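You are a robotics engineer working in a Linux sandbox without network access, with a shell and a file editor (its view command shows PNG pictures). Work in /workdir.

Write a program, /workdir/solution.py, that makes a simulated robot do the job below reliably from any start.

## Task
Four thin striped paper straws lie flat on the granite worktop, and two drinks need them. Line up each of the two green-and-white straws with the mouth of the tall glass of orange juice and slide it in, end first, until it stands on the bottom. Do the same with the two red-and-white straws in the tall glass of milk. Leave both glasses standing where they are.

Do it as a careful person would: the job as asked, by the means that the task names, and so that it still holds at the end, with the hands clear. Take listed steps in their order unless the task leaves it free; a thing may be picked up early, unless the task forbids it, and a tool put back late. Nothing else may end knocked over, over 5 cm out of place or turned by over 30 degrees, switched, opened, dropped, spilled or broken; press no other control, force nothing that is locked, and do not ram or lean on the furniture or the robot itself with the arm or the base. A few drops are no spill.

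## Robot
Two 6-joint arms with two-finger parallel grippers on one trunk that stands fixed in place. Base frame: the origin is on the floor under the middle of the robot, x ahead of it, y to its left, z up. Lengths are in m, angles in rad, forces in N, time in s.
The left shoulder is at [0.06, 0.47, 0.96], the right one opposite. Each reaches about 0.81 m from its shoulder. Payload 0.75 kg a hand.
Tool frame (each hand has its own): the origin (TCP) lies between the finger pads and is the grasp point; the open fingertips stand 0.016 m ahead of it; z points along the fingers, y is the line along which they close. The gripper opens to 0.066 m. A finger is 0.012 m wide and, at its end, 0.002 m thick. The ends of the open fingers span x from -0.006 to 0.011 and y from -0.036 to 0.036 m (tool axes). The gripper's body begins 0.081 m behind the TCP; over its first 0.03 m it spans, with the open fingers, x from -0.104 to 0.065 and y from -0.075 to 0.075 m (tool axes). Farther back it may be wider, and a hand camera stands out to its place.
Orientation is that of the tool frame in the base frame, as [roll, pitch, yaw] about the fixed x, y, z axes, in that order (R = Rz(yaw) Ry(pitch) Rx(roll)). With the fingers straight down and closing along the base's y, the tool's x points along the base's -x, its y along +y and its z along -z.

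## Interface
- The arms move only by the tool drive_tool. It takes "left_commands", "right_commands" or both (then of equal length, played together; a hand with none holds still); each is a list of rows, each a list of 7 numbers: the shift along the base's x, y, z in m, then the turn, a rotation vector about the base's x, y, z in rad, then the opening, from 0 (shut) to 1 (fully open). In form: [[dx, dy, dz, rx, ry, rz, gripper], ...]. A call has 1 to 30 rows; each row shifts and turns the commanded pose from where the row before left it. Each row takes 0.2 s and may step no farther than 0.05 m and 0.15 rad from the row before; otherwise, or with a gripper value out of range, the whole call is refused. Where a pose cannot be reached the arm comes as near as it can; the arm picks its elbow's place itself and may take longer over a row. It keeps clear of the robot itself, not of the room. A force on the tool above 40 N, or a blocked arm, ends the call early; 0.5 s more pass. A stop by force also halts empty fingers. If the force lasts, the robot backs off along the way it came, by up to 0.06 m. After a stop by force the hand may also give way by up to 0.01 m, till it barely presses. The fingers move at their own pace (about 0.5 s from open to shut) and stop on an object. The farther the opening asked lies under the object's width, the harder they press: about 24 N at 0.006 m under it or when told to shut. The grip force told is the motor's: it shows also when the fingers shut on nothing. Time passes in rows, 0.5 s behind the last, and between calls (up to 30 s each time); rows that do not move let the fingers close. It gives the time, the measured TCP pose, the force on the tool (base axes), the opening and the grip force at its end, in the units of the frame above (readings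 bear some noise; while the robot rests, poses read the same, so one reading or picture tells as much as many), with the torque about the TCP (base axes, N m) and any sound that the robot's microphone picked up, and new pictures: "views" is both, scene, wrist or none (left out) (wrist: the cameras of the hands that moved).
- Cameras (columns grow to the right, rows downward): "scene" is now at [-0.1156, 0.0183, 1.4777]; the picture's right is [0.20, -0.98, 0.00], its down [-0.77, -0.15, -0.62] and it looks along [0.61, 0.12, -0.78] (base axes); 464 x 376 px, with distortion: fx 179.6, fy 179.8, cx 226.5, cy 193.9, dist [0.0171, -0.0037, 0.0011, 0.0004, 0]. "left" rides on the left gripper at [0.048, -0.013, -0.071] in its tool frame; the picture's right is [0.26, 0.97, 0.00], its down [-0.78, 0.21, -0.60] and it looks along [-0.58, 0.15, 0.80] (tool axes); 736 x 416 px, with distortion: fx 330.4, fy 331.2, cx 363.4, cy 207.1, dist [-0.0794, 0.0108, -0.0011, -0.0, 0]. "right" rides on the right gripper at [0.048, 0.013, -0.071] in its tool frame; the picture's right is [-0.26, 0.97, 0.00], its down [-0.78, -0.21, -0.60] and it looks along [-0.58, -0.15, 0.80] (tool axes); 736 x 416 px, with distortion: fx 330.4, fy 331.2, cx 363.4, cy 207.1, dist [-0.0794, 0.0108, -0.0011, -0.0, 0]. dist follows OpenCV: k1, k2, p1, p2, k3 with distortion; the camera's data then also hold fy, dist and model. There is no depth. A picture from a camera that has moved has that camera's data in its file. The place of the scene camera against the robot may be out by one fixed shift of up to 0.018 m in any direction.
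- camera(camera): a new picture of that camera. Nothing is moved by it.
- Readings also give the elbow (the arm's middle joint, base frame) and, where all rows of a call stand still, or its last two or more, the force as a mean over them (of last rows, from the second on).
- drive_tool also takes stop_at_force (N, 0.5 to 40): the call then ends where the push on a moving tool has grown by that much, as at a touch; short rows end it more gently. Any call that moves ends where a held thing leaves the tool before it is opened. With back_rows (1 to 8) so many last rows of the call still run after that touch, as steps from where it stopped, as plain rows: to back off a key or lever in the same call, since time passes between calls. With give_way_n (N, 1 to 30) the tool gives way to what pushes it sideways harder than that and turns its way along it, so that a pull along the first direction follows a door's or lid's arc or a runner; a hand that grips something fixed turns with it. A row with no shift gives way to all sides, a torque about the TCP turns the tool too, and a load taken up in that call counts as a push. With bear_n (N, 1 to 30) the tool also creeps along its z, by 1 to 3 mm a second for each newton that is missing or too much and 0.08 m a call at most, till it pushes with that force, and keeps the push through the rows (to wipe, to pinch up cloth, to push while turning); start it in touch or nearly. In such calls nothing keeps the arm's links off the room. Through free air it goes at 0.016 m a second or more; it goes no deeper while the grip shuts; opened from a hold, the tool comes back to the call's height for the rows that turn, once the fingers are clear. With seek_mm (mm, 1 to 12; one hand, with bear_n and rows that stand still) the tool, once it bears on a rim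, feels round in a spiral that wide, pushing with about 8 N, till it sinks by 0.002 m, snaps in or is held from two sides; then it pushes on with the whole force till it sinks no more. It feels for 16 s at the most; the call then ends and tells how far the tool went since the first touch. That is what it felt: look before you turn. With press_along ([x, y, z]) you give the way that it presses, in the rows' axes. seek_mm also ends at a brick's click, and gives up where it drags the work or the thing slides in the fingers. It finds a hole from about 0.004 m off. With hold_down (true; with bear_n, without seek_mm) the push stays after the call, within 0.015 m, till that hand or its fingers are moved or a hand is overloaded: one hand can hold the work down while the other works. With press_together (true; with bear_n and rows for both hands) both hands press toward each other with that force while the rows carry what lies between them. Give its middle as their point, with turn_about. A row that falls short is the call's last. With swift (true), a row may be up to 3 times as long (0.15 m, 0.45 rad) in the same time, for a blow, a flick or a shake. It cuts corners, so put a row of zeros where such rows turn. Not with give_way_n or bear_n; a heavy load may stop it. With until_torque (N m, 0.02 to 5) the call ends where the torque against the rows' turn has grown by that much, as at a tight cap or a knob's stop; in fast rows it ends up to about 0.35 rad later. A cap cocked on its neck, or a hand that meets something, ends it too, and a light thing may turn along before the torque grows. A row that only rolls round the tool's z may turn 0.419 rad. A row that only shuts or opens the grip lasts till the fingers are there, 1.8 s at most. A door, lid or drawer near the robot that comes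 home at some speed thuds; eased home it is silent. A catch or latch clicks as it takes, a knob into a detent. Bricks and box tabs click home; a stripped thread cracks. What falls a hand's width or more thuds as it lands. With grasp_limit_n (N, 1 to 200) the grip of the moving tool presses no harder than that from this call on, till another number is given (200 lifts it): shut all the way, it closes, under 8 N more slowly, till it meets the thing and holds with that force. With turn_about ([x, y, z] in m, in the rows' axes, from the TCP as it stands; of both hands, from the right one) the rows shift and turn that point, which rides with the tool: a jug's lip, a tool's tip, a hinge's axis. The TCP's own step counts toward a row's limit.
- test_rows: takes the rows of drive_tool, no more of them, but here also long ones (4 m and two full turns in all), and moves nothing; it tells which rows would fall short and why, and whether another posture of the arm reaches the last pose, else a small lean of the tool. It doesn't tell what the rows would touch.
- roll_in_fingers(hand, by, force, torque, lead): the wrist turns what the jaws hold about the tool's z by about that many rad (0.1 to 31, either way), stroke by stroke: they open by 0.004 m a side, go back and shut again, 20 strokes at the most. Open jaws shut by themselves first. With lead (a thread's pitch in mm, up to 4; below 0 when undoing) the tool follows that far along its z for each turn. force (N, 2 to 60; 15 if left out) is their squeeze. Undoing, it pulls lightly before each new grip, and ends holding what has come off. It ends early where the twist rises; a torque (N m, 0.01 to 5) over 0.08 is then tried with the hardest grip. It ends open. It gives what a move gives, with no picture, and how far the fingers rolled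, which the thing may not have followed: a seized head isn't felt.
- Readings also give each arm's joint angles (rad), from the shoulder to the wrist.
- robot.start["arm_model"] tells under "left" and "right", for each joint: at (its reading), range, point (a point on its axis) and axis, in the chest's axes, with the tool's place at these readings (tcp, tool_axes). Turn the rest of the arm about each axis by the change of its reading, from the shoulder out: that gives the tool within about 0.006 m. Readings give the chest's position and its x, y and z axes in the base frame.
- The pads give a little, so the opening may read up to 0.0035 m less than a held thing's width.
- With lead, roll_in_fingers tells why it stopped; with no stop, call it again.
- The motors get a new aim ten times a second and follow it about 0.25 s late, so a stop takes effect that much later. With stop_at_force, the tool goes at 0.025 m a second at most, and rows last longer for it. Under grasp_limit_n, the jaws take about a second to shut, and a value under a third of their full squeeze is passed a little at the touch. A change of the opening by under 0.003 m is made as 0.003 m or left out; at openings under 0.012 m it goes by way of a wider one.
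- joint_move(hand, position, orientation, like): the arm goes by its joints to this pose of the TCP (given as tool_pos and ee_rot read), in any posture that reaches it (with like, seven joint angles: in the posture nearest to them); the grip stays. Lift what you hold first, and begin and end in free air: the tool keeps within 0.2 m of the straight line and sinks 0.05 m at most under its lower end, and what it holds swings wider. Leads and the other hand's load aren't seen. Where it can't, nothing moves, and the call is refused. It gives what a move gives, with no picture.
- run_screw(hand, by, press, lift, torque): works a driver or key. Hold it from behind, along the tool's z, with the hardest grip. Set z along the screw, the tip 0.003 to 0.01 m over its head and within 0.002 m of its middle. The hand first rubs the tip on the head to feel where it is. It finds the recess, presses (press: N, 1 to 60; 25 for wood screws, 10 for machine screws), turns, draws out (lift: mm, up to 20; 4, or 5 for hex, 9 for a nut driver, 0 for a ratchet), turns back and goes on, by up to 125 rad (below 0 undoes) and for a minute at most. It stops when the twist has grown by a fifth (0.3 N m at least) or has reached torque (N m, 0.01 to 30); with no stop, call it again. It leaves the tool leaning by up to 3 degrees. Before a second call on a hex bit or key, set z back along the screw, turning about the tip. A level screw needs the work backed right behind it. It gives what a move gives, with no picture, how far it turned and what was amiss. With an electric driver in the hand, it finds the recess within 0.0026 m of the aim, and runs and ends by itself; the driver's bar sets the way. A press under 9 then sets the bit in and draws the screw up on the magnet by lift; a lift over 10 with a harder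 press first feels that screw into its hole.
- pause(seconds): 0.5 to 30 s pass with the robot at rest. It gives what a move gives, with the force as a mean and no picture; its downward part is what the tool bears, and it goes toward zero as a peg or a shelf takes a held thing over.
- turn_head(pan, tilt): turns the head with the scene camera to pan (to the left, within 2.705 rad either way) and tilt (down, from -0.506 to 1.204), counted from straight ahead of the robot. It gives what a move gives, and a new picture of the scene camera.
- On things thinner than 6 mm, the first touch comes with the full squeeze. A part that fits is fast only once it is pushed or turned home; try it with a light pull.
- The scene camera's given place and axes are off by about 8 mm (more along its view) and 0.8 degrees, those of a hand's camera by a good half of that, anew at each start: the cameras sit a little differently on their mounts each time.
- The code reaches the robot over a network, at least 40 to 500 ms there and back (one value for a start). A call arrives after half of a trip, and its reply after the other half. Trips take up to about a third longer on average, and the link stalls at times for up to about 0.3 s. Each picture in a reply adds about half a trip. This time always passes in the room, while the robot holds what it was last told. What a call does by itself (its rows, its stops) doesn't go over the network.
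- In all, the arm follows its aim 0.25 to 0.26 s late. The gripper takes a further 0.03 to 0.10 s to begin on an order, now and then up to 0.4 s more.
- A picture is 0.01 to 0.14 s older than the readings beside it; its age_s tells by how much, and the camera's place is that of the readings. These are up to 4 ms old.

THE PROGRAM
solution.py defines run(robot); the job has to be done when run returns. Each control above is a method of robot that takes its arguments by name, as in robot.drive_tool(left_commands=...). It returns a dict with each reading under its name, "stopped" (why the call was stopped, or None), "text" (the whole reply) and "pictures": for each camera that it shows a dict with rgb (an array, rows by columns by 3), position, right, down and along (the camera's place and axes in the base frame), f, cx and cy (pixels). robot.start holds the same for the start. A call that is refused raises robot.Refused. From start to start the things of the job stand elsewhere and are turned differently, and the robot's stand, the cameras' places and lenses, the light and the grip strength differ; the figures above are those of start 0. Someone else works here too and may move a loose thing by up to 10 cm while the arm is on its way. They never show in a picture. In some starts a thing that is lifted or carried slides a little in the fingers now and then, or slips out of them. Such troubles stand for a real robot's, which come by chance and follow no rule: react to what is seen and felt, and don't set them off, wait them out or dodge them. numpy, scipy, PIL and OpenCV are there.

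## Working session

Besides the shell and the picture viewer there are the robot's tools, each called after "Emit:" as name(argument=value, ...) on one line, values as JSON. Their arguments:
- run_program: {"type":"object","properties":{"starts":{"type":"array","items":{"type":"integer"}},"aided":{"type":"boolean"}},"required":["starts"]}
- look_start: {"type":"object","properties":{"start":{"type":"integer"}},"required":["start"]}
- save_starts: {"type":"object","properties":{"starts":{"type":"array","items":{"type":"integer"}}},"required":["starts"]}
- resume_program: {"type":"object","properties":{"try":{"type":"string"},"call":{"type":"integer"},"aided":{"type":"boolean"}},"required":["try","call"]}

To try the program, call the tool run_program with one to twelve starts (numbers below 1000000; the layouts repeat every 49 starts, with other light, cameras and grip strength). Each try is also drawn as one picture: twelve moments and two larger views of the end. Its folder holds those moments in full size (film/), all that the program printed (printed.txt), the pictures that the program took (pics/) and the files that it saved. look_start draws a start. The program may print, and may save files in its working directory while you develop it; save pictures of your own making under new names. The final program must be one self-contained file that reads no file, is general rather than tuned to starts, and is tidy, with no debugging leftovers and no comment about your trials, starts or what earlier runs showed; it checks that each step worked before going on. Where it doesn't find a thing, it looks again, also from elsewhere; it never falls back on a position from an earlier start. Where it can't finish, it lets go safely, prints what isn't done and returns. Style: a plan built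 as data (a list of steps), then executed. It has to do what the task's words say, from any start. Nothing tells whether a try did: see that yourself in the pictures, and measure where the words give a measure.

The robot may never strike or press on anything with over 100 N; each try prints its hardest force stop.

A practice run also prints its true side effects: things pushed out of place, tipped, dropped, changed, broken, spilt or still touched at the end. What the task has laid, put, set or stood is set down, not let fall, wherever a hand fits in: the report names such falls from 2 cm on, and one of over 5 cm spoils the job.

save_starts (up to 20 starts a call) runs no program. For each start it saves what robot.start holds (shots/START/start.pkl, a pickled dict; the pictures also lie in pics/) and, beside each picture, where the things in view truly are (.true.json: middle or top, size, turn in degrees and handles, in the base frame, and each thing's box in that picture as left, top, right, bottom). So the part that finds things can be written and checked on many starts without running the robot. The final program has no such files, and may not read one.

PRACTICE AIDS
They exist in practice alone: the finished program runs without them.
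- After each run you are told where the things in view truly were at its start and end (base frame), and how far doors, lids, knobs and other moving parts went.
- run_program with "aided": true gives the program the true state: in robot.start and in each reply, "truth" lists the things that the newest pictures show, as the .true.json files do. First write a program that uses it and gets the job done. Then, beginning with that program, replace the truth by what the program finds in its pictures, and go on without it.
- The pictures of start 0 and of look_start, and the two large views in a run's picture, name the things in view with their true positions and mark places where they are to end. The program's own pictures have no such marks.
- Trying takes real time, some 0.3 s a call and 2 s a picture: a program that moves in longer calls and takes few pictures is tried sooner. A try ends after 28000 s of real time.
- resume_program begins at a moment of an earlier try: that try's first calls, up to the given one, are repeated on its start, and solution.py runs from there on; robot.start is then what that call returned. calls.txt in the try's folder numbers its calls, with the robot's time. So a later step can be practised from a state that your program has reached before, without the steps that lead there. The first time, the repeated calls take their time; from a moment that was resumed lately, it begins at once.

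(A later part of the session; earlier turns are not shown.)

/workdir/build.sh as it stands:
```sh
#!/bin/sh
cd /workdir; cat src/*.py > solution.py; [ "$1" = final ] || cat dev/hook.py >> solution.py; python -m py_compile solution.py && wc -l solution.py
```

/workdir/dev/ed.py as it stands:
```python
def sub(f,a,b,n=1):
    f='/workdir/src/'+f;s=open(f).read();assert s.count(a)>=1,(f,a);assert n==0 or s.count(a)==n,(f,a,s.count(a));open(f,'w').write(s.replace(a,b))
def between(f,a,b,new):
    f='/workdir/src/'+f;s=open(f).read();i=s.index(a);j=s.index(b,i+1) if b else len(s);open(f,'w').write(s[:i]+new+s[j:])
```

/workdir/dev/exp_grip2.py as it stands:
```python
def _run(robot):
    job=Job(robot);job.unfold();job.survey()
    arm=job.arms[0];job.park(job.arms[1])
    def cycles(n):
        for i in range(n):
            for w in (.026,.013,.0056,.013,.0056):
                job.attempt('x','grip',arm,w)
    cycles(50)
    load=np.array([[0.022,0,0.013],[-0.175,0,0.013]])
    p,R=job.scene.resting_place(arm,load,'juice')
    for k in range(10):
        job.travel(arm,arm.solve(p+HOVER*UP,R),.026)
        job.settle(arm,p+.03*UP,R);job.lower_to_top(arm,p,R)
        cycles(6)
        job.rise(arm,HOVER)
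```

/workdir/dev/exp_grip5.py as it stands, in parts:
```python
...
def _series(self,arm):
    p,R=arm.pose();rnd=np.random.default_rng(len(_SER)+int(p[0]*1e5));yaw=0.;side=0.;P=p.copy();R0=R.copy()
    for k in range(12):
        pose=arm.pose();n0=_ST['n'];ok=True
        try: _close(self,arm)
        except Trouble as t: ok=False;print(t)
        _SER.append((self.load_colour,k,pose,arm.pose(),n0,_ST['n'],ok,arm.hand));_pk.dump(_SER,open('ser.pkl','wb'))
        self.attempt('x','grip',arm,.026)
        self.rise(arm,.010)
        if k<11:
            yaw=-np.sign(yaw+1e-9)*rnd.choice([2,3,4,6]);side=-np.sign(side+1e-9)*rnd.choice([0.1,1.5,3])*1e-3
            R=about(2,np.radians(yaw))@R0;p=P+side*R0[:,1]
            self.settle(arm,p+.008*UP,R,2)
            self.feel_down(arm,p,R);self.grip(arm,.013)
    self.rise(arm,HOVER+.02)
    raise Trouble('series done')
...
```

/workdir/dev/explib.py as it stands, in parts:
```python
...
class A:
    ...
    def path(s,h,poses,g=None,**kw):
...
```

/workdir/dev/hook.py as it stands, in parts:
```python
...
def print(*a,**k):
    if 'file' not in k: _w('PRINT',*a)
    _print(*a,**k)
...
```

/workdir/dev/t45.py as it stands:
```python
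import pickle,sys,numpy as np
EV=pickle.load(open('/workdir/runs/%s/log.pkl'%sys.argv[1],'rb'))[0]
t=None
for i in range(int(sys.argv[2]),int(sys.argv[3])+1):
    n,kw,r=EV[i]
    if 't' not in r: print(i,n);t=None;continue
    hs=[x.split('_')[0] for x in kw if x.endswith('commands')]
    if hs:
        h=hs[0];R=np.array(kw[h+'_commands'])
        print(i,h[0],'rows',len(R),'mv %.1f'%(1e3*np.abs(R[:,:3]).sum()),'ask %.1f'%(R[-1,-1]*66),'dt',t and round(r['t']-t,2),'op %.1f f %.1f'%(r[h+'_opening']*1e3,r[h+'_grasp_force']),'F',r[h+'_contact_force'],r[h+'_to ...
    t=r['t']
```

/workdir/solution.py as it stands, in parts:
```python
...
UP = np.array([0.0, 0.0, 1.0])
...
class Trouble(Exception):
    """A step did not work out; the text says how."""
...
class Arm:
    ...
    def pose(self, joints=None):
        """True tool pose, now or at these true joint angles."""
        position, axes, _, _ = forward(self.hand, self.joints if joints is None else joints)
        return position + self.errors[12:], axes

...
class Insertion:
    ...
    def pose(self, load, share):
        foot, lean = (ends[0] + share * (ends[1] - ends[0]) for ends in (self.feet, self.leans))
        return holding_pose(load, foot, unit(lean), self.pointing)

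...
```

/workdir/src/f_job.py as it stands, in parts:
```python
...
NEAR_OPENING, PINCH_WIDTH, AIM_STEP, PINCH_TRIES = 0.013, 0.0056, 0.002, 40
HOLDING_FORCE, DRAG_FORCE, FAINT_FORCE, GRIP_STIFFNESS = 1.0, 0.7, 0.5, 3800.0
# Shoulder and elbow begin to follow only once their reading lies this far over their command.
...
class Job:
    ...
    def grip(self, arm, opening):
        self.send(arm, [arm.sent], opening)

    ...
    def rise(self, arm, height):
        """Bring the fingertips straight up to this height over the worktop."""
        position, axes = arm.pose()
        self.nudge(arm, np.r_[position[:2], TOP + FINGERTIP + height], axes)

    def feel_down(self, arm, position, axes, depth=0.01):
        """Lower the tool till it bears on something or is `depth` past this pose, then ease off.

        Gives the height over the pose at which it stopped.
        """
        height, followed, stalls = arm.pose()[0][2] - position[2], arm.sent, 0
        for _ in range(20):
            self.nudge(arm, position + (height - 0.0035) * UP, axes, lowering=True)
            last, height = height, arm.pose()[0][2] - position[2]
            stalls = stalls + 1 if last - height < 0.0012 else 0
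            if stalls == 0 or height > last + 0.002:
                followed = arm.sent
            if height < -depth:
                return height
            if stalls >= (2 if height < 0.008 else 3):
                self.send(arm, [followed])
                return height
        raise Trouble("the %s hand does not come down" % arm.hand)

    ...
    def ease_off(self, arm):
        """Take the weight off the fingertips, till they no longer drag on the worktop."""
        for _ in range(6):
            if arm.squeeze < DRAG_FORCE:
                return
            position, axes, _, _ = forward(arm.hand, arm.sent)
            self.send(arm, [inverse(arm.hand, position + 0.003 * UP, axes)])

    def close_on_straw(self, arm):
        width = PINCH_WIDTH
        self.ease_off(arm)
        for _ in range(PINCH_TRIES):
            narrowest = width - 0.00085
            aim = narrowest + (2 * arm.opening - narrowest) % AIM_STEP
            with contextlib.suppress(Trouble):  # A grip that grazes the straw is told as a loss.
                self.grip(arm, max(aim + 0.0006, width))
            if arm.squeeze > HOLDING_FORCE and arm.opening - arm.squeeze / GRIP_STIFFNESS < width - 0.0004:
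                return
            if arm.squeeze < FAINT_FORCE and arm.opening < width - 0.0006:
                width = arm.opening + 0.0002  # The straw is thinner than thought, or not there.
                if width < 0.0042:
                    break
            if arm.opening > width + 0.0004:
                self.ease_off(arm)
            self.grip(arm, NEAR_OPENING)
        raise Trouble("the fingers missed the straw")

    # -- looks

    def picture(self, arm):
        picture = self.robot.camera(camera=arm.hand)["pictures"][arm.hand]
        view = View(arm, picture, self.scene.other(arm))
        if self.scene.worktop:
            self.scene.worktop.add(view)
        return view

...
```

```bash
cd /workdir; cat > dev/t49.py <<'E'
import pickle,sys,glob,numpy as np
d='/workdir/runs/'+sys.argv[1]
S=pickle.load(open(d+'/ser.pkl','rb'));EV=pickle.load(open(d+'/log.pkl','rb'))[0]
for col,k,(p,R),(p2,R2),n0,n1,ok,h in S[int(sys.argv[2]):int(sys.argv[3])]:
    out=[];z0=EV[n0][2][h+'_tool_pos'][2]
    for i in range(n0+1,n1+1):
        n,kw,r=EV[i];Rw=np.array(kw[h+'_commands']);g=Rw[-1,-1]*66;dt=r['t']-EV[i-1][2]['t'];mv=np.abs(Rw[:,:3]).sum()>1e-5
        if mv: out.append('e%.1f/%.1f(%+.1f)'%(r[h+'_opening']*1e3,r[h+'_grasp_force'],(r[h+'_tool_pos'][2]-z0)*1e3))
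        elif g<10 and (r[h+'_opening']<.0057 or dt>1.35 or r[h+'_grasp_force']>.6): out.append('%.1f:%.1f/%.1f%s'%(g,r[h+'_opening']*1e3,r[h+'_grasp_force'],'*%.1fs'%dt if dt>1.35 else ''))
    print(h[0],k,'#%d'%n0,'z %.1f>%.1f'%(p[2]*1e3-916,p2[2]*1e3-916),'rp %.1f %.1f'%(np.degrees(R[2,1]),np.degrees(R[2,0])),'f0 %.1f F %.0f'%(EV[n0][2][h+'_grasp_force'],EV[n0][2][h+'_contact_force'][2]),ok,' '.join(out[:12]))
E
python dev/t49.py 034_start16 0 48; echo; python dev/t49.py 034_start13 0 24
```

```text
l 0 #40 z 0.8>1.2 rp 0.0 0.3 f0 3.5 F 9 True e13.0/1.2(+0.0) e12.8/0.1(+0.3) 6.2:5.6/0.5 5.6:5.4/0.7 6.2:5.6/0.0 5.8:5.6/1.3 5.6:5.4/1.4
l 1 #64 z 0.8>0.7 rp 0.0 0.1 f0 2.9 F 7 True e13.1/0.2(+0.0) 5.6:5.2/1.4
l 2 #80 z 0.9>0.8 rp 0.1 0.5 f0 3.1 F 9 True e13.3/0.6(+0.0) 5.6:5.4/1.2
l 3 #96 z 0.7>0.9 rp -0.1 0.2 f0 3.5 F 16 True e13.7/3.7(+0.0) e13.0/0.2(+0.2) 5.8:5.6/0.6 5.6:5.4/1.4
l 4 #115 z 0.6>1.0 rp -0.0 0.4 f0 4.7 F 17 True e14.0/3.8(+0.0) e13.0/1.3(+0.1) e12.6/0.1(+0.4) 5.8:5.6/0.4 5.6:5.4/1.1
l 5 #132 z 0.8>1.3 rp 0.0 0.1 f0 2.4 F 11 True e13.9/1.2(+0.0) e13.3/0.0(-0.1) 6.2:5.6/0.2 5.6:5.4/1.9
l 6 #151 z 0.8>0.9 rp 0.1 0.7 f0 0.8 F 6 True e12.8/0.3(+0.0) 5.6:5.4/1.3
l 7 #166 z 1.0>0.9 rp -0.0 0.3 f0 3.7 F 11 True e13.5/1.1(+0.0) e13.1/0.2(+0.0) 5.6:5.4/0.9 6.2:5.6/0.1 5.6:5.4/1.4
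l 8 #191 z 0.7>1.5 rp 0.1 0.4 f0 2.5 F 9 True e13.3/1.1(+0.0) e13.0/0.0(+0.1) 6.2:5.6/0.0 5.8:5.6/0.8 5.6:5.4/1.4
l 9 #213 z 1.0>1.1 rp 0.0 0.4 f0 3.2 F 10 True e13.9/1.1(+0.0) e13.5/0.1(-0.1) 5.6:5.4/1.2
l 10 #227 z 0.7>1.4 rp 0.1 0.2 f0 2.0 F 5 True e13.5/0.7(+0.0) e13.3/0.0(+0.3) 6.2:5.6/0.2 5.6:5.4/1.2
l 11 #245 z 0.7>1.4 rp -0.1 0.6 f0 2.7 F 14 True e13.9/1.8(+0.0) e13.3/0.0(+0.2) 6.2:5.6/0.7 5.6:5.4/1.1
l 0 #268 z 1.6>1.8 rp 0.0 9.9 f0 1.7 F 3 True e13.1/0.4(+0.0) 6.2:5.6/0.1 5.8:5.6/0.7 5.6:5.4/1.4
l 1 #288 z 1.6>1.9 rp 0.1 9.9 f0 0.1 F 0 True 6.2:5.6/0.2 5.6:5.4/1.3
l 2 #307 z 1.8>2.8 rp -0.2 10.2 f0 0.1 F -3 True 6.2:5.6/0.1 5.8:5.6/1.0 5.6:5.4/2.0
l 3 #324 z 1.5>1.8 rp 0.0 9.8 f0 0.8 F 2 False e13.1/0.1(+0.3) 6.2:5.6/0.1 5.6:5.0/0.0 6.8:6.7/0.7 e6.7/0.8(+0.2) e6.5/0.1(+0.2) 5.6:5.0/0.1 6.2:5.4/0.1 6.2:5.6/0.1 5.6:5.0/0.2 6.2:5.4/0.0 6.2:5.4/0.1
l 4 #418 z 1.6>1.9 rp 0.1 9.8 f0 1.5 F 1 False e13.5/0.1(+0.2) 5.6:5.0/0.1 5.8:5.2/0.1 5.6:4.9/0.2 6.2:5.6/0.1 5.2:4.7/0.1 6.2:5.2/0.0 5.2:4.9/0.8 6.2:5.4/0.5 5.2:4.9/0.5 6.2:5.6/0.2 5.2:4.9/0.5
l 5 #510 z 1.6>1.9 rp 0.0 10.3 f0 1.8 F 8 False e13.5/1.6(+0.1) e13.0/0.0(+0.1) 6.2:5.6/0.0 5.6:4.9/0.0 6.2:5.6/0.0 5.8:5.2/0.1 5.2:4.7/0.3 5.8:5.2/0.1 5.2:4.7/0.0 6.2:5.4/0.0 5.2:4.9/0.0 6.2:5.6/0.0
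l 6 #603 z 1.5>1.9 rp 0.1 10.1 f0 3.4 F 8 False e13.5/1.0(+0.1) e13.1/0.3(+0.1) 6.2:5.2/0.1 5.8:5.2/0.0 5.8:5.2/0.0 6.2:5.6/0.0 5.8:5.2/0.1 6.2:5.6/0.1 5.6:4.9/0.0 6.2:5.2/0.0 5.2:4.7/0.1 6.2:5.2/0.0
l 7 #696 z 1.7>1.6 rp -0.0 10.1 f0 1.8 F 10 False e13.0/0.9(+0.1) e12.8/0.3(+0.2) 6.2:5.4/0.2 6.2:5.2/0.1 6.2:5.4/1.0 6.2:5.6/0.4 5.8:5.2/0.1 6.2:5.4/0.2 5.8:5.2/0.1 5.6:4.9/0.2 6.2:5.4/0.4 5.2:4.9/0.7
l 8 #789 z 1.5>1.8 rp 0.1 10.3 f0 4.1 F 10 False e13.7/2.9(+0.0) e12.8/0.2(+0.2) 6.2:5.4/0.0 6.2:5.6/0.1 6.2:5.6/0.1 5.6:4.9/0.0 6.2:5.6/0.0 5.8:5.2/0.0 5.2:4.9/0.1 6.2:5.4/0.0 5.2:4.9/0.1 6.2:5.6/0.1
l 9 #881 z 1.7>2.1 rp 0.1 9.8 f0 0.1 F 4 False 5.8:5.2/0.2 6.2:5.6/0.0 5.8:5.2/0.1 6.2:5.2/0.1 5.8:5.2/0.1 5.6:5.0/0.1 6.2:5.6/0.0 5.8:5.2/0.1 6.2:5.6/0.1 5.8:5.2/0.0 5.8:5.2/0.1 5.8:5.2/0.0
l 10 #972 z 1.5>1.9 rp 0.0 10.2 f0 1.6 F 5 False e13.5/1.1(+0.1) e13.3/0.5(+0.3) 5.6:5.0/0.1 6.2:5.2/0.0 6.2:5.2/0.1 5.8:5.2/0.1 6.2:5.6/0.0 5.8:5.0/0.1 6.2:5.2/0.0 6.2:5.4/0.1 6.2:5.6/0.1 5.6:5.0/0.0
l 11 #1065 z 1.6>2.0 rp 0.1 9.8 f0 1.3 F 5 False e13.3/0.5(+0.0) 5.8:5.2/0.0 6.2:5.2/0.1 6.2:5.2/0.1 6.2:5.4/0.0 6.2:5.4/0.0 6.2:5.6/0.0 5.8:5.2/0.1 5.6:5.0/0.1 6.2:5.4/0.1 6.2:5.6/0.0 5.8:5.2/0.1
r 0 #1163 z -2.7>-1.6 rp 0.0 -0.2 f0 2.0 F 4 True e13.1/0.7(+0.1) e13.0/0.1(+0.5) 6.2:5.6/0.0 5.6:5.4/1.2
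r 1 #1190 z -2.6>-2.4 rp -0.3 0.2 f0 0.8 F 11 True e12.8/0.3(+0.1) 6.2:5.6/0.1 7.0:6.8/0.7 e6.7/0.0(+0.1) 5.8:5.6/0.6 5.6:5.4/0.7 6.2:5.6/0.1 5.6:5.4/0.5 5.6:5.4/1.2
r 2 #1219 z -2.5>-2.1 rp 0.0 -0.0 f0 0.9 F 6 True e12.8/0.9(+0.0) e12.6/0.0(+0.2) 5.8:5.4/1.0 6.2:5.6/0.2 5.6:5.4/1.0 6.2:5.6/0.7 5.6:5.4/1.3
r 3 #1246 z -2.7>-2.1 rp 0.1 -0.2 f0 0.0 F 1 True 6.8:6.7/0.7 e6.5/0.5(+0.0) 5.6:5.4/1.6
r 4 #1262 z -2.6>0.2 rp -0.1 -0.2 f0 2.1 F 9 True e13.7/1.0(+0.0) e13.3/0.2(+0.2) 5.6:5.4/0.9 6.2:5.6/0.1 5.8:5.6/0.9 5.8:5.6/1.0 7.2:6.8/0.8 e6.7/0.0(+1.0) 6.2:5.6/0.7 5.6:5.4/1.0 6.2:5.6/0.0 5.8:5.6/0.9
r 5 #1303 z -2.7>-2.5 rp -0.0 -0.2 f0 1.9 F 6 True e13.7/0.6(+0.1) 6.0:5.4/1.2
r 6 #1314 z -2.6>-0.7 rp -0.1 0.0 f0 2.5 F 8 True e14.0/1.7(+0.1) e13.5/0.4(+0.1) 5.6:5.2/1.8
r 7 #1329 z -2.7>-1.5 rp -0.1 0.2 f0 2.8 F 6 True e13.9/2.0(+0.1) e13.1/0.0(+0.2) 5.6:5.4/1.8
r 8 #1343 z -2.6>-0.3 rp -0.0 -0.0 f0 1.2 F 10 True e13.7/0.1(+0.1) 6.0:5.6/0.8 5.6:5.4/0.8 7.2:6.8/0.7 e6.8/0.0(+0.5) 6.2:5.6/0.1 5.6:5.4/1.5
r 9 #1366 z -2.3>-2.1 rp 0.1 -0.4 f0 0.1 F -1 True 6.2:5.6/0.1 5.6:5.4/1.6
r 10 #1382 z -2.3>-2.3 rp 0.0 -0.1 f0 0.2 F -0 True 5.6:5.4/1.3
r 11 #1394 z -2.7>-2.0 rp -0.0 0.2 f0 2.5 F 7 True e13.7/1.4(+0.1) e13.3/0.0(+0.2) 5.6:5.4/1.0 6.2:5.6/0.7 5.6:5.4/1.6
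r 0 #1425 z -0.8>0.3 rp -0.0 -0.3 f0 3.7 F 9 True e13.5/1.0(+0.0) e13.1/0.0(+0.1) 6.2:5.6/0.1 5.8:5.6/1.4 5.6:5.4/1.3
r 1 #1449 z -0.8>-0.9 rp -0.0 -0.6 f0 2.6 F 9 True e13.0/0.5(+0.0) 6.6:5.6/0.0 5.8:5.6/1.1 5.6:5.4/1.0 6.2:5.6/0.7 5.6:5.4/1.1
r 2 #1472 z -1.0>-0.4 rp 0.1 -0.3 f0 4.4 F 16 True e14.2/4.0(+0.1) e13.0/0.1(+0.1) 6.2:5.6/0.1 5.8:5.6/0.9 5.6:5.4/0.9 6.2:5.6/0.2 5.6:5.4/1.3
r 3 #1504 z -1.0>-1.0 rp 0.1 -0.4 f0 1.7 F 8 True e12.8/0.1(+0.0) 6.2:5.6/0.0 5.6:5.4/1.5
r 4 #1519 z -1.0>-0.7 rp 0.1 -0.2 f0 3.3 F 12 True e13.9/1.8(+0.1) e13.3/0.0(+0.2) 5.6:5.4/1.2
r 5 #1534 z -0.9>-0.7 rp 0.0 -0.4 f0 2.2 F 5 True e13.3/0.0(+0.2) 5.6:5.4/0.9 6.2:5.6/0.1 5.8:5.4/0.5 6.2:5.6/0.3 5.6:5.4/1.0 6.2:5.6/0.1 5.8:5.6/1.2 5.6:5.4/1.1
r 6 #1571 z -1.1>-0.2 rp 0.2 -0.4 f0 2.1 F 12 True e13.7/1.0(+0.1) e13.3/0.0(+0.1) 5.8:5.6/0.3 5.6:5.4/1.0 6.2:5.6/0.6 5.6:5.4/0.9 6.2:5.6/0.1 5.8:5.6/0.9 5.6:5.4/1.6
r 7 #1603 z -1.0>-0.9 rp 0.0 -0.4 f0 6.0 F 19 True e14.0/3.8(+0.0) e13.0/0.3(+0.1) 6.2:5.6/0.7 5.8:5.6/0.6 6.2:5.6/0.3 6.2:5.6/0.7 5.8:5.6/0.6 6.2:5.6/0.2 6.2:5.6/0.3 5.6:5.2/1.6
r 8 #1671 z -1.1>-0.7 rp 0.1 -0.5 f0 1.3 F 8 True e13.3/0.8(+0.1) e13.1/0.0(+0.2) 5.8:5.6/1.1 5.6:5.4/1.0 6.2:5.6/0.3 5.6:5.4/0.7 6.2:5.6/0.0 5.8:5.6/1.0 5.6:5.4/1.5
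r 9 #1705 z -0.9>-0.8 rp -0.0 -0.4 f0 5.1 F 14 True e13.9/3.4(+0.0) e12.8/0.1(+0.1) 6.2:5.6/0.2 5.6:5.4/1.2
r 10 #1720 z -0.6>-0.0 rp -0.0 -0.3 f0 0.1 F 8 True 7.2:7.4/2.0 e7.4/2.5(+0.1) e6.7/0.1(-0.1) 6.2:5.6/0.5 5.6:5.4/1.5
r 11 #1739 z -1.0>-0.7 rp 0.0 -0.5 f0 0.7 F 12 True e13.1/0.9(+0.1) e13.0/0.2(+0.1) 6.2:5.6/0.7 5.6:5.4/1.1

l 0 #43 z -1.4>-1.0 rp 0.1 -0.0 f0 3.7 F 12 True e13.4/0.4(+0.1) 5.6:5.7/1.3 5.6:5.5/1.1 6.2:5.5/0.3 6.2:5.5/0.3 6.2:5.5/0.0 5.6:5.5/1.1 5.6:5.5/1.0 5.6:5.5/0.9 5.6:5.5/0.2 5.6:5.5/1.0 5.6:5.5/1.0
l 1 #111 z -1.3>-0.6 rp 0.1 0.0 f0 1.5 F 5 True e13.2/0.7(-0.1) e12.8/0.2(+0.2) 6.2:5.5/0.8 5.6:5.5/1.0*1.4s 5.6:5.5/1.7
l 2 #128 z -1.1>-1.1 rp -0.1 -0.0 f0 0.8 F 4 True e13.4/0.2(-0.2) 5.6:5.5/1.1 5.6:5.5/1.5
l 3 #143 z -1.3>-0.5 rp 0.1 -0.0 f0 0.5 F 8 True 7.0:7.7/3.0 e6.8/0.7(+0.0) e6.6/0.1(+0.2) 5.6:5.5/0.4 5.6:5.5/1.2
l 4 #161 z -1.3>1.8 rp 0.0 0.0 f0 2.0 F 10 True e13.4/0.9(+0.1) e13.2/0.7(+0.1) e13.2/0.1(+1.0) 5.6:5.5/1.1 5.6:5.5/1.5
l 5 #184 z -1.4>-0.7 rp 0.1 -0.1 f0 1.6 F 14 True e13.4/1.8(+0.1) e13.0/0.1(+0.1) 5.6:5.5/0.9 5.6:5.5/1.0 5.6:5.5/1.3
l 6 #204 z -1.3>-1.2 rp 0.1 0.2 f0 3.0 F 10 True e13.2/0.3(+0.0) 5.6:5.5/0.9 5.6:5.5/0.7 6.2:5.5/0.1 6.2:5.5/0.0 5.6:5.5/0.6 6.8:6.4/0.7 e6.4/0.0(+0.1) 5.6:5.5/1.6
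l 7 #261 z -1.3>-0.4 rp 0.1 0.0 f0 4.5 F 14 True e13.0/0.5(+0.1) 6.6:6.6/1.8 e6.6/1.7(+0.1) e5.9/0.1(+0.1) 6.2:5.5/0.0 5.6:5.5/0.6 5.6:5.5/1.5
l 8 #286 z -1.3>0.3 rp 0.1 0.0 f0 1.8 F 8 True e13.0/0.9(+0.0) e12.8/0.0(+0.1) 6.2:5.5/0.3 5.6:5.5/0.8 5.6:5.5/0.8 5.6:5.5/1.4
l 9 #306 z -1.3>-0.3 rp 0.1 0.0 f0 1.4 F 7 True e13.0/0.5(+0.0) 6.6:6.4/1.0 e5.9/0.1(-0.1) 6.2:5.5/0.5 5.6:5.5/0.6 5.6:5.5/1.0 5.6:5.5/1.9
l 10 #336 z -1.4>-0.3 rp 0.0 0.0 f0 2.0 F 9 True e13.6/1.0(+0.0) e13.2/0.1(+0.2) 6.2:5.5/0.2 5.6:5.5/1.3
l 11 #354 z -1.2>-1.1 rp 0.1 -0.1 f0 1.3 F 12 True e13.9/1.7(+0.0) e13.2/0.1(-0.1) 6.2:5.5/0.6 5.6:5.5/0.8 5.6:5.5/1.8
l 0 #388 z -0.0>-0.3 rp -7.8 9.9 f0 0.7 F 2 True e13.2/0.1(+0.0) 6.2:5.5/0.1 5.6:5.5/1.5
l 1 #404 z 1.0>-0.1 rp -8.0 10.0 f0 0.0 F 5 True 6.2:5.5/0.9 5.6:5.5/1.0 5.6:5.5/1.2
l 2 #424 z 1.3>6.6 rp -7.6 9.6 f0 0.0 F -2 False 5.6:5.5/1.1 5.6:4.8/0.0 6.2:5.5/0.0 5.6:5.1/0.0 5.0:4.4/0.1 5.0:4.4/0.1 5.6:5.1/0.1 5.0:4.2/0.1 5.0:4.2/0.1 5.0:4.4/0.0 5.4:4.8/0.1 4.6:3.7/0.0
l 3 #457 z 0.7>-0.1 rp -8.3 9.8 f0 0.1 F 3 True 6.2:5.5/0.5 6.2:5.5/0.2 5.6:5.5/1.0 5.6:5.5/1.1 6.2:5.5/0.6 5.6:5.5/1.0 6.2:5.5/0.2 6.4:5.5/0.1 5.6:5.5/1.5
l 4 #540 z 0.3>0.1 rp -7.9 9.9 f0 0.0 F 6 False 6.2:5.5/0.2 5.6:5.5/0.7 6.2:5.5/0.0 6.2:5.5/0.3 6.2:5.5/0.5 5.6:5.5/0.9 6.2:5.5/0.1 5.6:5.5/0.5 6.4:5.5/0.0 5.6:5.5/0.5 5.6:5.5/0.5 6.2:5.5/0.1
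l 5 #628 z 1.3>1.8 rp -7.5 10.1 f0 0.0 F -3 True 5.6:5.5/2.3
l 6 #641 z 0.1>-0.2 rp -8.0 9.9 f0 0.0 F 6 True 5.6:5.5/1.4
l 7 #648 z 7.3>19.6 rp -7.7 9.8 f0 0.1 F -8 False 5.6:4.8/0.1 6.2:5.5/0.0 5.4:4.6/0.1 6.2:5.5/0.1 5.4:4.8/0.1 6.2:5.5/0.1 5.4:4.8/0.0 6.2:5.5/0.1 5.4:4.8/0.2 6.2:5.5/0.0 5.6:5.3/0.1 5.0:4.4/0.1
l 8 #737 z 0.2>-0.4 rp -7.7 9.8 f0 0.0 F 6 True 5.6:5.5/0.9 6.2:5.5/0.0 6.2:5.5/0.3 5.6:5.5/0.9 5.6:5.5/0.6 5.6:5.5/1.0 5.6:5.3/0.9 6.0:5.5/0.1 5.6:5.3/0.5 5.6:5.5/1.9
l 9 #780 z 0.7>1.8 rp -8.1 9.7 f0 0.0 F 2 True 6.2:6.2/1.9 e5.9/0.5(+1.2) 6.2:5.7/1.2 6.6:5.9/1.0 7.0:6.6/0.7 e6.6/0.4(-0.1) 5.6:5.5/0.9 5.6:5.5/0.8 5.6:5.5/1.1 5.6:5.5/1.1 5.6:5.3/1.2
l 10 #821 z 0.5>0.4 rp -8.0 9.9 f0 0.1 F 5 False 5.6:5.5/0.4 6.2:5.5/0.9 6.4:5.5/0.0 5.6:5.5/0.9 6.2:5.5/0.1 5.6:5.5/1.0 6.2:5.5/0.4 6.4:5.5/0.0 6.6:5.5/0.1 6.2:5.5/0.0 6.0:5.5/0.5
l 11 #910 z 0.6>0.2 rp -7.5 9.8 f0 0.0 F 2 True 5.6:5.7/0.8 6.2:5.7/1.2 6.2:5.5/0.6 5.6:5.5/0.8 5.6:5.5/1.4
```

```bash
cd /workdir; grep -n -E '#(41[5-9]|42[0-9]|43[0-2]|64[2-9]|65[0-9]) ' runs/034_start13/dev.txt | cut -c1-170; python dev/t45.py 034_start16 312 332 | cut -c1-120
```

```text
605: 413.6    #415 l p [0.498  0.1667 0.9159] lag [-0.3  0.7 -4.4] [ 2  5  6 -4 -6  0] F 3 op 6.8/6.2/0.1  q [-0.58  0.52  1.32 -0.09  1.09 -2.07]
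606: 414.5    #416 l p [0.4985 0.1669 0.916 ] lag [ 0.2  0.8 -4.3] [ 0  6  4  3 -5 -6] F 5 op 13.0/12.5/0.0  q [-0.58  0.52  1.32 -0.08  1.09 -2.07]
607: 415.5    #417 l p [0.4976 0.1657 0.9159] lag [-0.7 -0.4 -4.4] [-1  6  5 -1 -6  1] F 4 op 5.6/5.5/1.2  q [-0.58  0.52  1.32 -0.09  1.09 -2.07]
608: 416.5    #418 l p [0.4998 0.1665 0.9172] lag [ 1.5  0.4 -3.1] [ 1  6  1  4 -8 -3] F 5 op 26.0/25.7/0.1  q [-0.58  0.52  1.32 -0.08  1.09 -2.07]
609: 417.5    #419 l p [0.4971 0.167  0.9196] lag [ -3.9   2.8 -30.2] [ 1 44 20 -2 -7  1] F -11 op 26.0/26.4/0.0  q [-0.58  0.52  1.31 -0.09  1.11 -2.07]
612: 418.6    #420 l p [0.4954 0.1678 0.9172] lag [ -1.2   1.6 -23.9] [ 2 46 -2 -3  6  1] F 0 op 26.0/26.4/0.0  q [-0.59  0.51  1.33 -0.05  1.1  -2.24]
614: 419.4    #421 l p [0.4955 0.1675 0.9172] lag [ -1.3   2.2 -20.4] [ 2 42 -9 -1 19 -1] F 3 op 26.0/26.6/0.4  q [-0.59  0.51  1.33 -0.05  1.09 -2.24]
616: 420.4    #422 l p [0.4958 0.1674 0.9171] lag [-0.3  2.   1.4] [ 3  1 -8  1 18 -1] F 13 op 26.0/26.8/0.5  q [-0.59  0.5   1.34 -0.05  1.08 -2.24]
618: 421.2    #423 l p [0.4935 0.168  0.917 ] lag [ -3.1   1.8 -24.1] [ 0 39 10 -1 -1  0] F -8 op 26.0/26.4/0.0  q [-0.59  0.5   1.34 -0.05  1.09 -2.24]
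620: 422.1    #424 l p [0.493  0.1677 0.9173] lag [ -3.6   1.5 -23.8] [-2 39  9  1  1 -2] F -2 op 13.0/13.4/0.0  q [-0.59  0.5   1.34 -0.05  1.09 -2.24]
622: 423.1    #425 l p [0.493  0.1675 0.9189] lag [ -3.6   1.3 -22.1] [-2 35  9  2  1 -4] F -1 op 5.6/5.5/1.1  q [-0.59  0.5   1.34 -0.05  1.09 -2.24]
623: 423.9    #426 l p [0.4929 0.1672 0.9192] lag [ -3.7   1.  -21.8] [-2 35  9 -1  1 -2] F -6 op 13.0/13.4/0.2  q [-0.59  0.5   1.34 -0.05  1.09 -2.24]
624: 424.9    #427 l p [0.493  0.1668 0.9195] lag [ -3.6   0.6 -21.5] [-2 36  7 -2  2 -4] F -4 op 5.6/4.8/0.0  q [-0.59  0.5   1.34 -0.05  1.09 -2.24]
625: 425.9    #428 l p [0.4929 0.1665 0.9198] lag [ -3.7   0.3 -21.2] [-2 35  7 -4  2 -3] F -3 op 13.0/12.8/0.0  q [-0.59  0.5   1.34 -0.06  1.09 -2.24]
626: 426.8    #429 l p [0.4936 0.1668 0.92  ] lag [ -3.    0.6 -21. ] [-3 35  7  1  0 -6] F -1 op 6.2/5.5/0.0  q [-0.59  0.5   1.34 -0.05  1.09 -2.24]
627: 427.8    #430 l p [0.4933 0.1665 0.9201] lag [ -3.3   0.3 -20.9] [-3 34  8  0 -2 -6] F 0 op 13.0/12.5/0.0  q [-0.59  0.5   1.34 -0.05  1.09 -2.24]
628: 428.6    #431 l p [0.4935 0.167  0.9202] lag [ -3.1   0.8 -20.8] [-3 33  9  3 -2 -7] F -6 op 5.6/5.1/0.0  q [-0.59  0.5   1.34 -0.05  1.09 -2.24]
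629: 429.6    #432 l p [0.4933 0.1667 0.9204] lag [ -3.3   0.5 -20.6] [-3 33  9  0 -1 -6] F 0 op 13.0/13.2/0.1  q [-0.59  0.5   1.34 -0.05  1.09 -2.24]
879: 624.8    #642 l p [0.4957 0.1667 0.9158] lag [-1.1  0.6 -2.4] [0 2 4 0 0 0] F 5 op 5.6/5.5/1.4  q [-0.59  0.51  1.33 -0.06  1.08 -2.19]
880: 625.8    #643 l p [0.4992 0.1674 0.9171] lag [ 2.4  1.3 -1.1] [ 3  2  2  3 -9 -1] F 9 op 26.0/25.5/0.1  q [-0.58  0.51  1.33 -0.06  1.07 -2.2 ]
881: 626.8    #644 l p [0.497  0.1669 0.9212] lag [ -2.6   2.6 -28.4] [ 1 44 14  1 -6 -2] F -10 op 26.0/26.4/0.2  q [-0.59  0.51  1.32 -0.06  1.1  -2.2 ]
884: 627.8    #645 l p [0.495  0.165  0.9205] lag [-4.3  0.3 -6.1] [ -5   4  12   4   1 -10] F -3 op 26.0/26.4/0.1  q [-0.58  0.51  1.31 -0.09  1.11 -2.08]
886: 628.7    #646 l p [0.4978 0.1663 0.9198] lag [-2.2 -1.5 -0.9] [-5  0  2  2  1 -7] F 7 op 26.0/26.4/0.0  q [-0.58  0.52  1.31 -0.09  1.1  -2.07]
888: 629.5    #647 l p [0.497  0.1667 0.921 ] lag [ -2.6   2.4 -28.7] [ 2 48  9 -4  0  5] F -7 op 26.0/26.4/0.0  q [-0.58  0.51  1.31 -0.07  1.11 -2.19]
890: 630.5    #648 l p [0.4968 0.1668 0.9233] lag [ -2.8   2.5 -26.4] [ 1 45  5  1  8 -1] F -8 op 13.0/13.4/0.1  q [-0.59  0.51  1.31 -0.06  1.11 -2.2 ]
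892: 631.5    #649 l p [0.4982 0.1657 0.9253] lag [ -1.4   1.4 -24.3] [ 1 42  6 -1 -2 -1] F 1 op 5.6/4.8/0.1  q [-0.59  0.51  1.31 -0.06  1.1  -2.2 ]
893: 632.4    #650 l p [0.4968 0.1664 0.9254] lag [ -2.8   2.1 -24.2] [ 0 39 10  0  1 -1] F -6 op 13.0/12.8/0.0  q [-0.59  0.5   1.31 -0.06  1.11 -2.2 ]
894: 633.4    #651 l p [0.4969 0.1664 0.9257] lag [ -2.7   2.1 -23.9] [ 1 39  9  0  2 -1] F -5 op 6.2/5.7/0.0  q [-0.59  0.5   1.31 -0.06  1.11 -2.2 ]
895: 634.2    #652 l p [0.4969 0.1665 0.9259] lag [ -2.7   2.2 -23.7] [ 0 38 10  0  1 -1] F -1 op 13.0/12.8/0.1  q [-0.59  0.5   1.31 -0.06  1.11 -2.2 ]
896: 635.2    #653 l p [0.497  0.1664 0.926 ] lag [ -2.6   2.1 -23.6] [ 0 39  7  2  4 -3] F -2 op 6.2/5.5/0.0  q [-0.59  0.5   1.31 -0.06  1.11 -2.2 ]
897: 636.1    #654 l p [0.497  0.1664 0.9262] lag [ -2.6   2.1 -23.4] [-1 38  8  4  2 -4] F -2 op 13.0/13.4/0.1  q [-0.59  0.5   1.31 -0.06  1.11 -2.2 ]
898: 637.1    #655 l p [0.497  0.1664 0.9265] lag [ -2.6   2.1 -23.1] [-1 38  8  4  3 -4] F -2 op 5.4/4.6/0.1  q [-0.59  0.5   1.31 -0.06  1.11 -2.2 ]
899: 638.1    #656 l p [0.4972 0.1663 0.9268] lag [ -2.4   2.  -22.8] [ 0 36  9  3  0 -2] F -1 op 13.0/12.8/0.1  q [-0.59  0.5   1.31 -0.06  1.11 -2.2 ]
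900: 639.1    #657 l p [0.4968 0.1663 0.9271] lag [ -2.8   2.  -22.5] [-1 37  7  4  4 -5] F -7 op 6.2/5.5/0.1  q [-0.59  0.5   1.31 -0.06  1.11 -2.2 ]
901: 640.0    #658 l p [0.4972 0.1661 0.9273] lag [ -2.4   1.8 -22.3] [-1 36  8  3  2 -2] F 0 op 13.0/13.4/0.1  q [-0.59  0.5   1.31 -0.06  1.11 -2.2 ]
902: 641.0    #659 l p [0.4967 0.1662 0.9275] lag [ -2.9   1.9 -22.1] [-1 36  8  2  4 -1] F -6 op 5.4/4.8/0.1  q [-0.59  0.5   1.31 -0.06  1.11 -2.2 ]
312 l rows 1 mv 0.0 ask 5.8 dt None op 5.6 f 1.0 F [3.2, -1.3, -4.8] [0.4524, 0.2526, 0.9161] 
313 l rows 1 mv 0.0 ask 13.0 dt 1.0 op 13.5 f 0.0 F [5.4, -2.1, -3.2] [0.4526, 0.2524, 0.9165] 
314 l rows 1 mv 0.0 ask 5.6 dt 0.8 op 5.4 f 2.0 F [8.0, -4.5, -2.1] [0.4525, 0.2522, 0.9166] 
315 l rows 1 mv 0.0 ask 26.0 dt 1.0 op 26.5 f 0.0 F [4.6, -2.8, -3.6] [0.4526, 0.2527, 0.9166] 
316 l rows 2 mv 15.2 ask 26.0 dt 0.9 op 26.5 f 0.0 F [0.3, -0.8, -8.3] [0.4526, 0.2521, 0.9212] 
317 l rows 3 mv 23.3 ask 26.0 dt 1.2 op 26.5 f 0.0 F [-16.1, 6.9, -2.7] [0.4545, 0.254, 0.9248] 
318 l rows 1 mv 4.9 ask 26.0 dt 0.8 op 26.5 f 0.1 F [-15.5, 5.8, -2.5] [0.4561, 0.2541, 0.9218] 
319 l rows 2 mv 11.1 ask 26.0 dt 1.0 op 26.5 f 0.0 F [2.9, -1.8, 7.6] [0.4563, 0.2543, 0.9194] 
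320 l rows 1 mv 4.9 ask 26.0 dt 0.7 op 26.5 f 0.1 F [2.6, -0.3, 5.9] [0.4561, 0.2547, 0.9163] 
321 l rows 1 mv 5.1 ask 26.0 dt 0.8 op 26.3 f 0.0 F [-0.1, 2.5, 8.9] [0.4559, 0.2542, 0.9153] 
322 l rows 1 mv 4.4 ask 26.0 dt 0.8 op 26.8 f 1.5 F [7.7, 0.0, 18.8] [0.4563, 0.2543, 0.9152] 
323 l rows 1 mv 9.5 ask 26.0 dt 0.8 op 26.3 f 0.0 F [-5.1, 3.1, 3.9] [0.4558, 0.2542, 0.9153] 
324 l rows 1 mv 0.0 ask 13.0 dt 0.9 op 13.3 f 0.8 F [-7.1, 4.3, 2.1] [0.4554, 0.2543, 0.9153] 
325 l rows 1 mv 3.0 ask 13.0 dt 0.8 op 13.1 f 0.1 F [-13.6, 6.2, -1.5] [0.454, 0.2551, 0.9156] 
326 l rows 1 mv 0.0 ask 6.8 dt 1.3 op 7.0 f 0.1 F [-8.8, 4.8, -1.1] [0.4539, 0.2551, 0.9156] 
327 l rows 1 mv 0.0 ask 13.0 dt 0.8 op 13.0 f 0.1 F [-8.9, 4.2, 0.3] [0.454, 0.255, 0.9156] 
328 l rows 1 mv 0.0 ask 6.6 dt 1.0 op 5.9 f 0.2 F [-7.5, 4.4, 0.4] [0.4541, 0.255, 0.9156] 
329 l rows 1 mv 0.0 ask 13.0 dt 0.9 op 13.0 f 0.1 F [-7.7, 4.8, -0.1] [0.4542, 0.2549, 0.9157] 
330 l rows 1 mv 0.0 ask 6.6 dt 1.0 op 5.9 f 0.0 F [-8.3, 4.7, -1.3] [0.4542, 0.2549, 0.9157] 
331 l rows 1 mv 0.0 ask 13.0 dt 1.0 op 13.0 f 0.0 F [-8.2, 3.4, -0.3] [0.4543, 0.2548, 0.9157] 
332 l rows 1 mv 0.0 ask 6.6 dt 1.0 op 5.9 f 0.1 F [-8.4, 3.5, 0.4] [0.4544, 0.2548, 0.9157] 
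```

```bash
cd /workdir; python - <<'E'
import sys;sys.path.insert(0,'dev')
from ed import *
f='f_job.py'
between(f,'    def close_on_straw(self, arm):','    # -- looks','''    def close_on_straw(self, arm):
        width = PINCH_WIDTH
        self.ease_off(arm)
        for count in range(PINCH_TRIES):
            narrowest = width - (0.0009 if count < PINCH_TRIES / 3 else 0.0011)
            aim = narrowest + (2 * arm.opening - narrowest) % AIM_STEP
            with contextlib.suppress(Trouble):  # A grip that grazes the straw is told as a loss.
                self.grip(arm, aim + 0.0008)
            if arm.opening > width + 0.0003:
                self.ease_off(arm)
            elif arm.squeeze > HOLDING_FORCE and arm.opening - arm.squeeze / GRIP_STIFFNESS < width - 0.00035:
                return
            elif arm.squeeze < FAINT_FORCE and arm.opening < width - 0.0006:
                width = arm.opening + 0.0001  # The straw is thinner than thought, or not there.
                if width < 0.0042:
                    break
            self.grip(arm, NEAR_OPENING + 0.001 * (count % 3))
        raise Trouble("the fingers missed the straw")

''')
sub(f,'1.0, 0.7, 0.5, 3800.0','1.0, 1.8, 0.5, 3800.0')
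sub(f,'height, followed, stalls = arm.pose()[0][2] - position[2], arm.sent, 0','height, followed, stalls = arm.pose()[0][2] - position[2], None, 0')
sub(f,'if stalls == 0 or height > last + 0.002:','if followed is None or stalls == 0 or height > last + 0.002:')
E
python - <<'E'
s=open('/workdir/dev/exp_grip5.py').read()
s=s.replace("self.rise(arm,.010)","self.rise(arm,.014)").replace("p+.008*UP","p+.012*UP").replace("self.feel_down(arm,p,R);self.grip(arm,.013)","self.feel_down(arm,p,R);self.grip(arm,.013)\n            if abs(R[2,1])>.1: self.feel_down(arm,p,R)").replace("[2,3,4,6]","[1,2,3,4]").replace("range(12)","range(10)").replace("k<11","k<9")
open('/workdir/dev/exp_grip5.py','w').write(s)
E
./build.sh; cat dev/exp_grip5.py >> solution.py; python -m py_compile solution.py
```

```text
1608 solution.py
```

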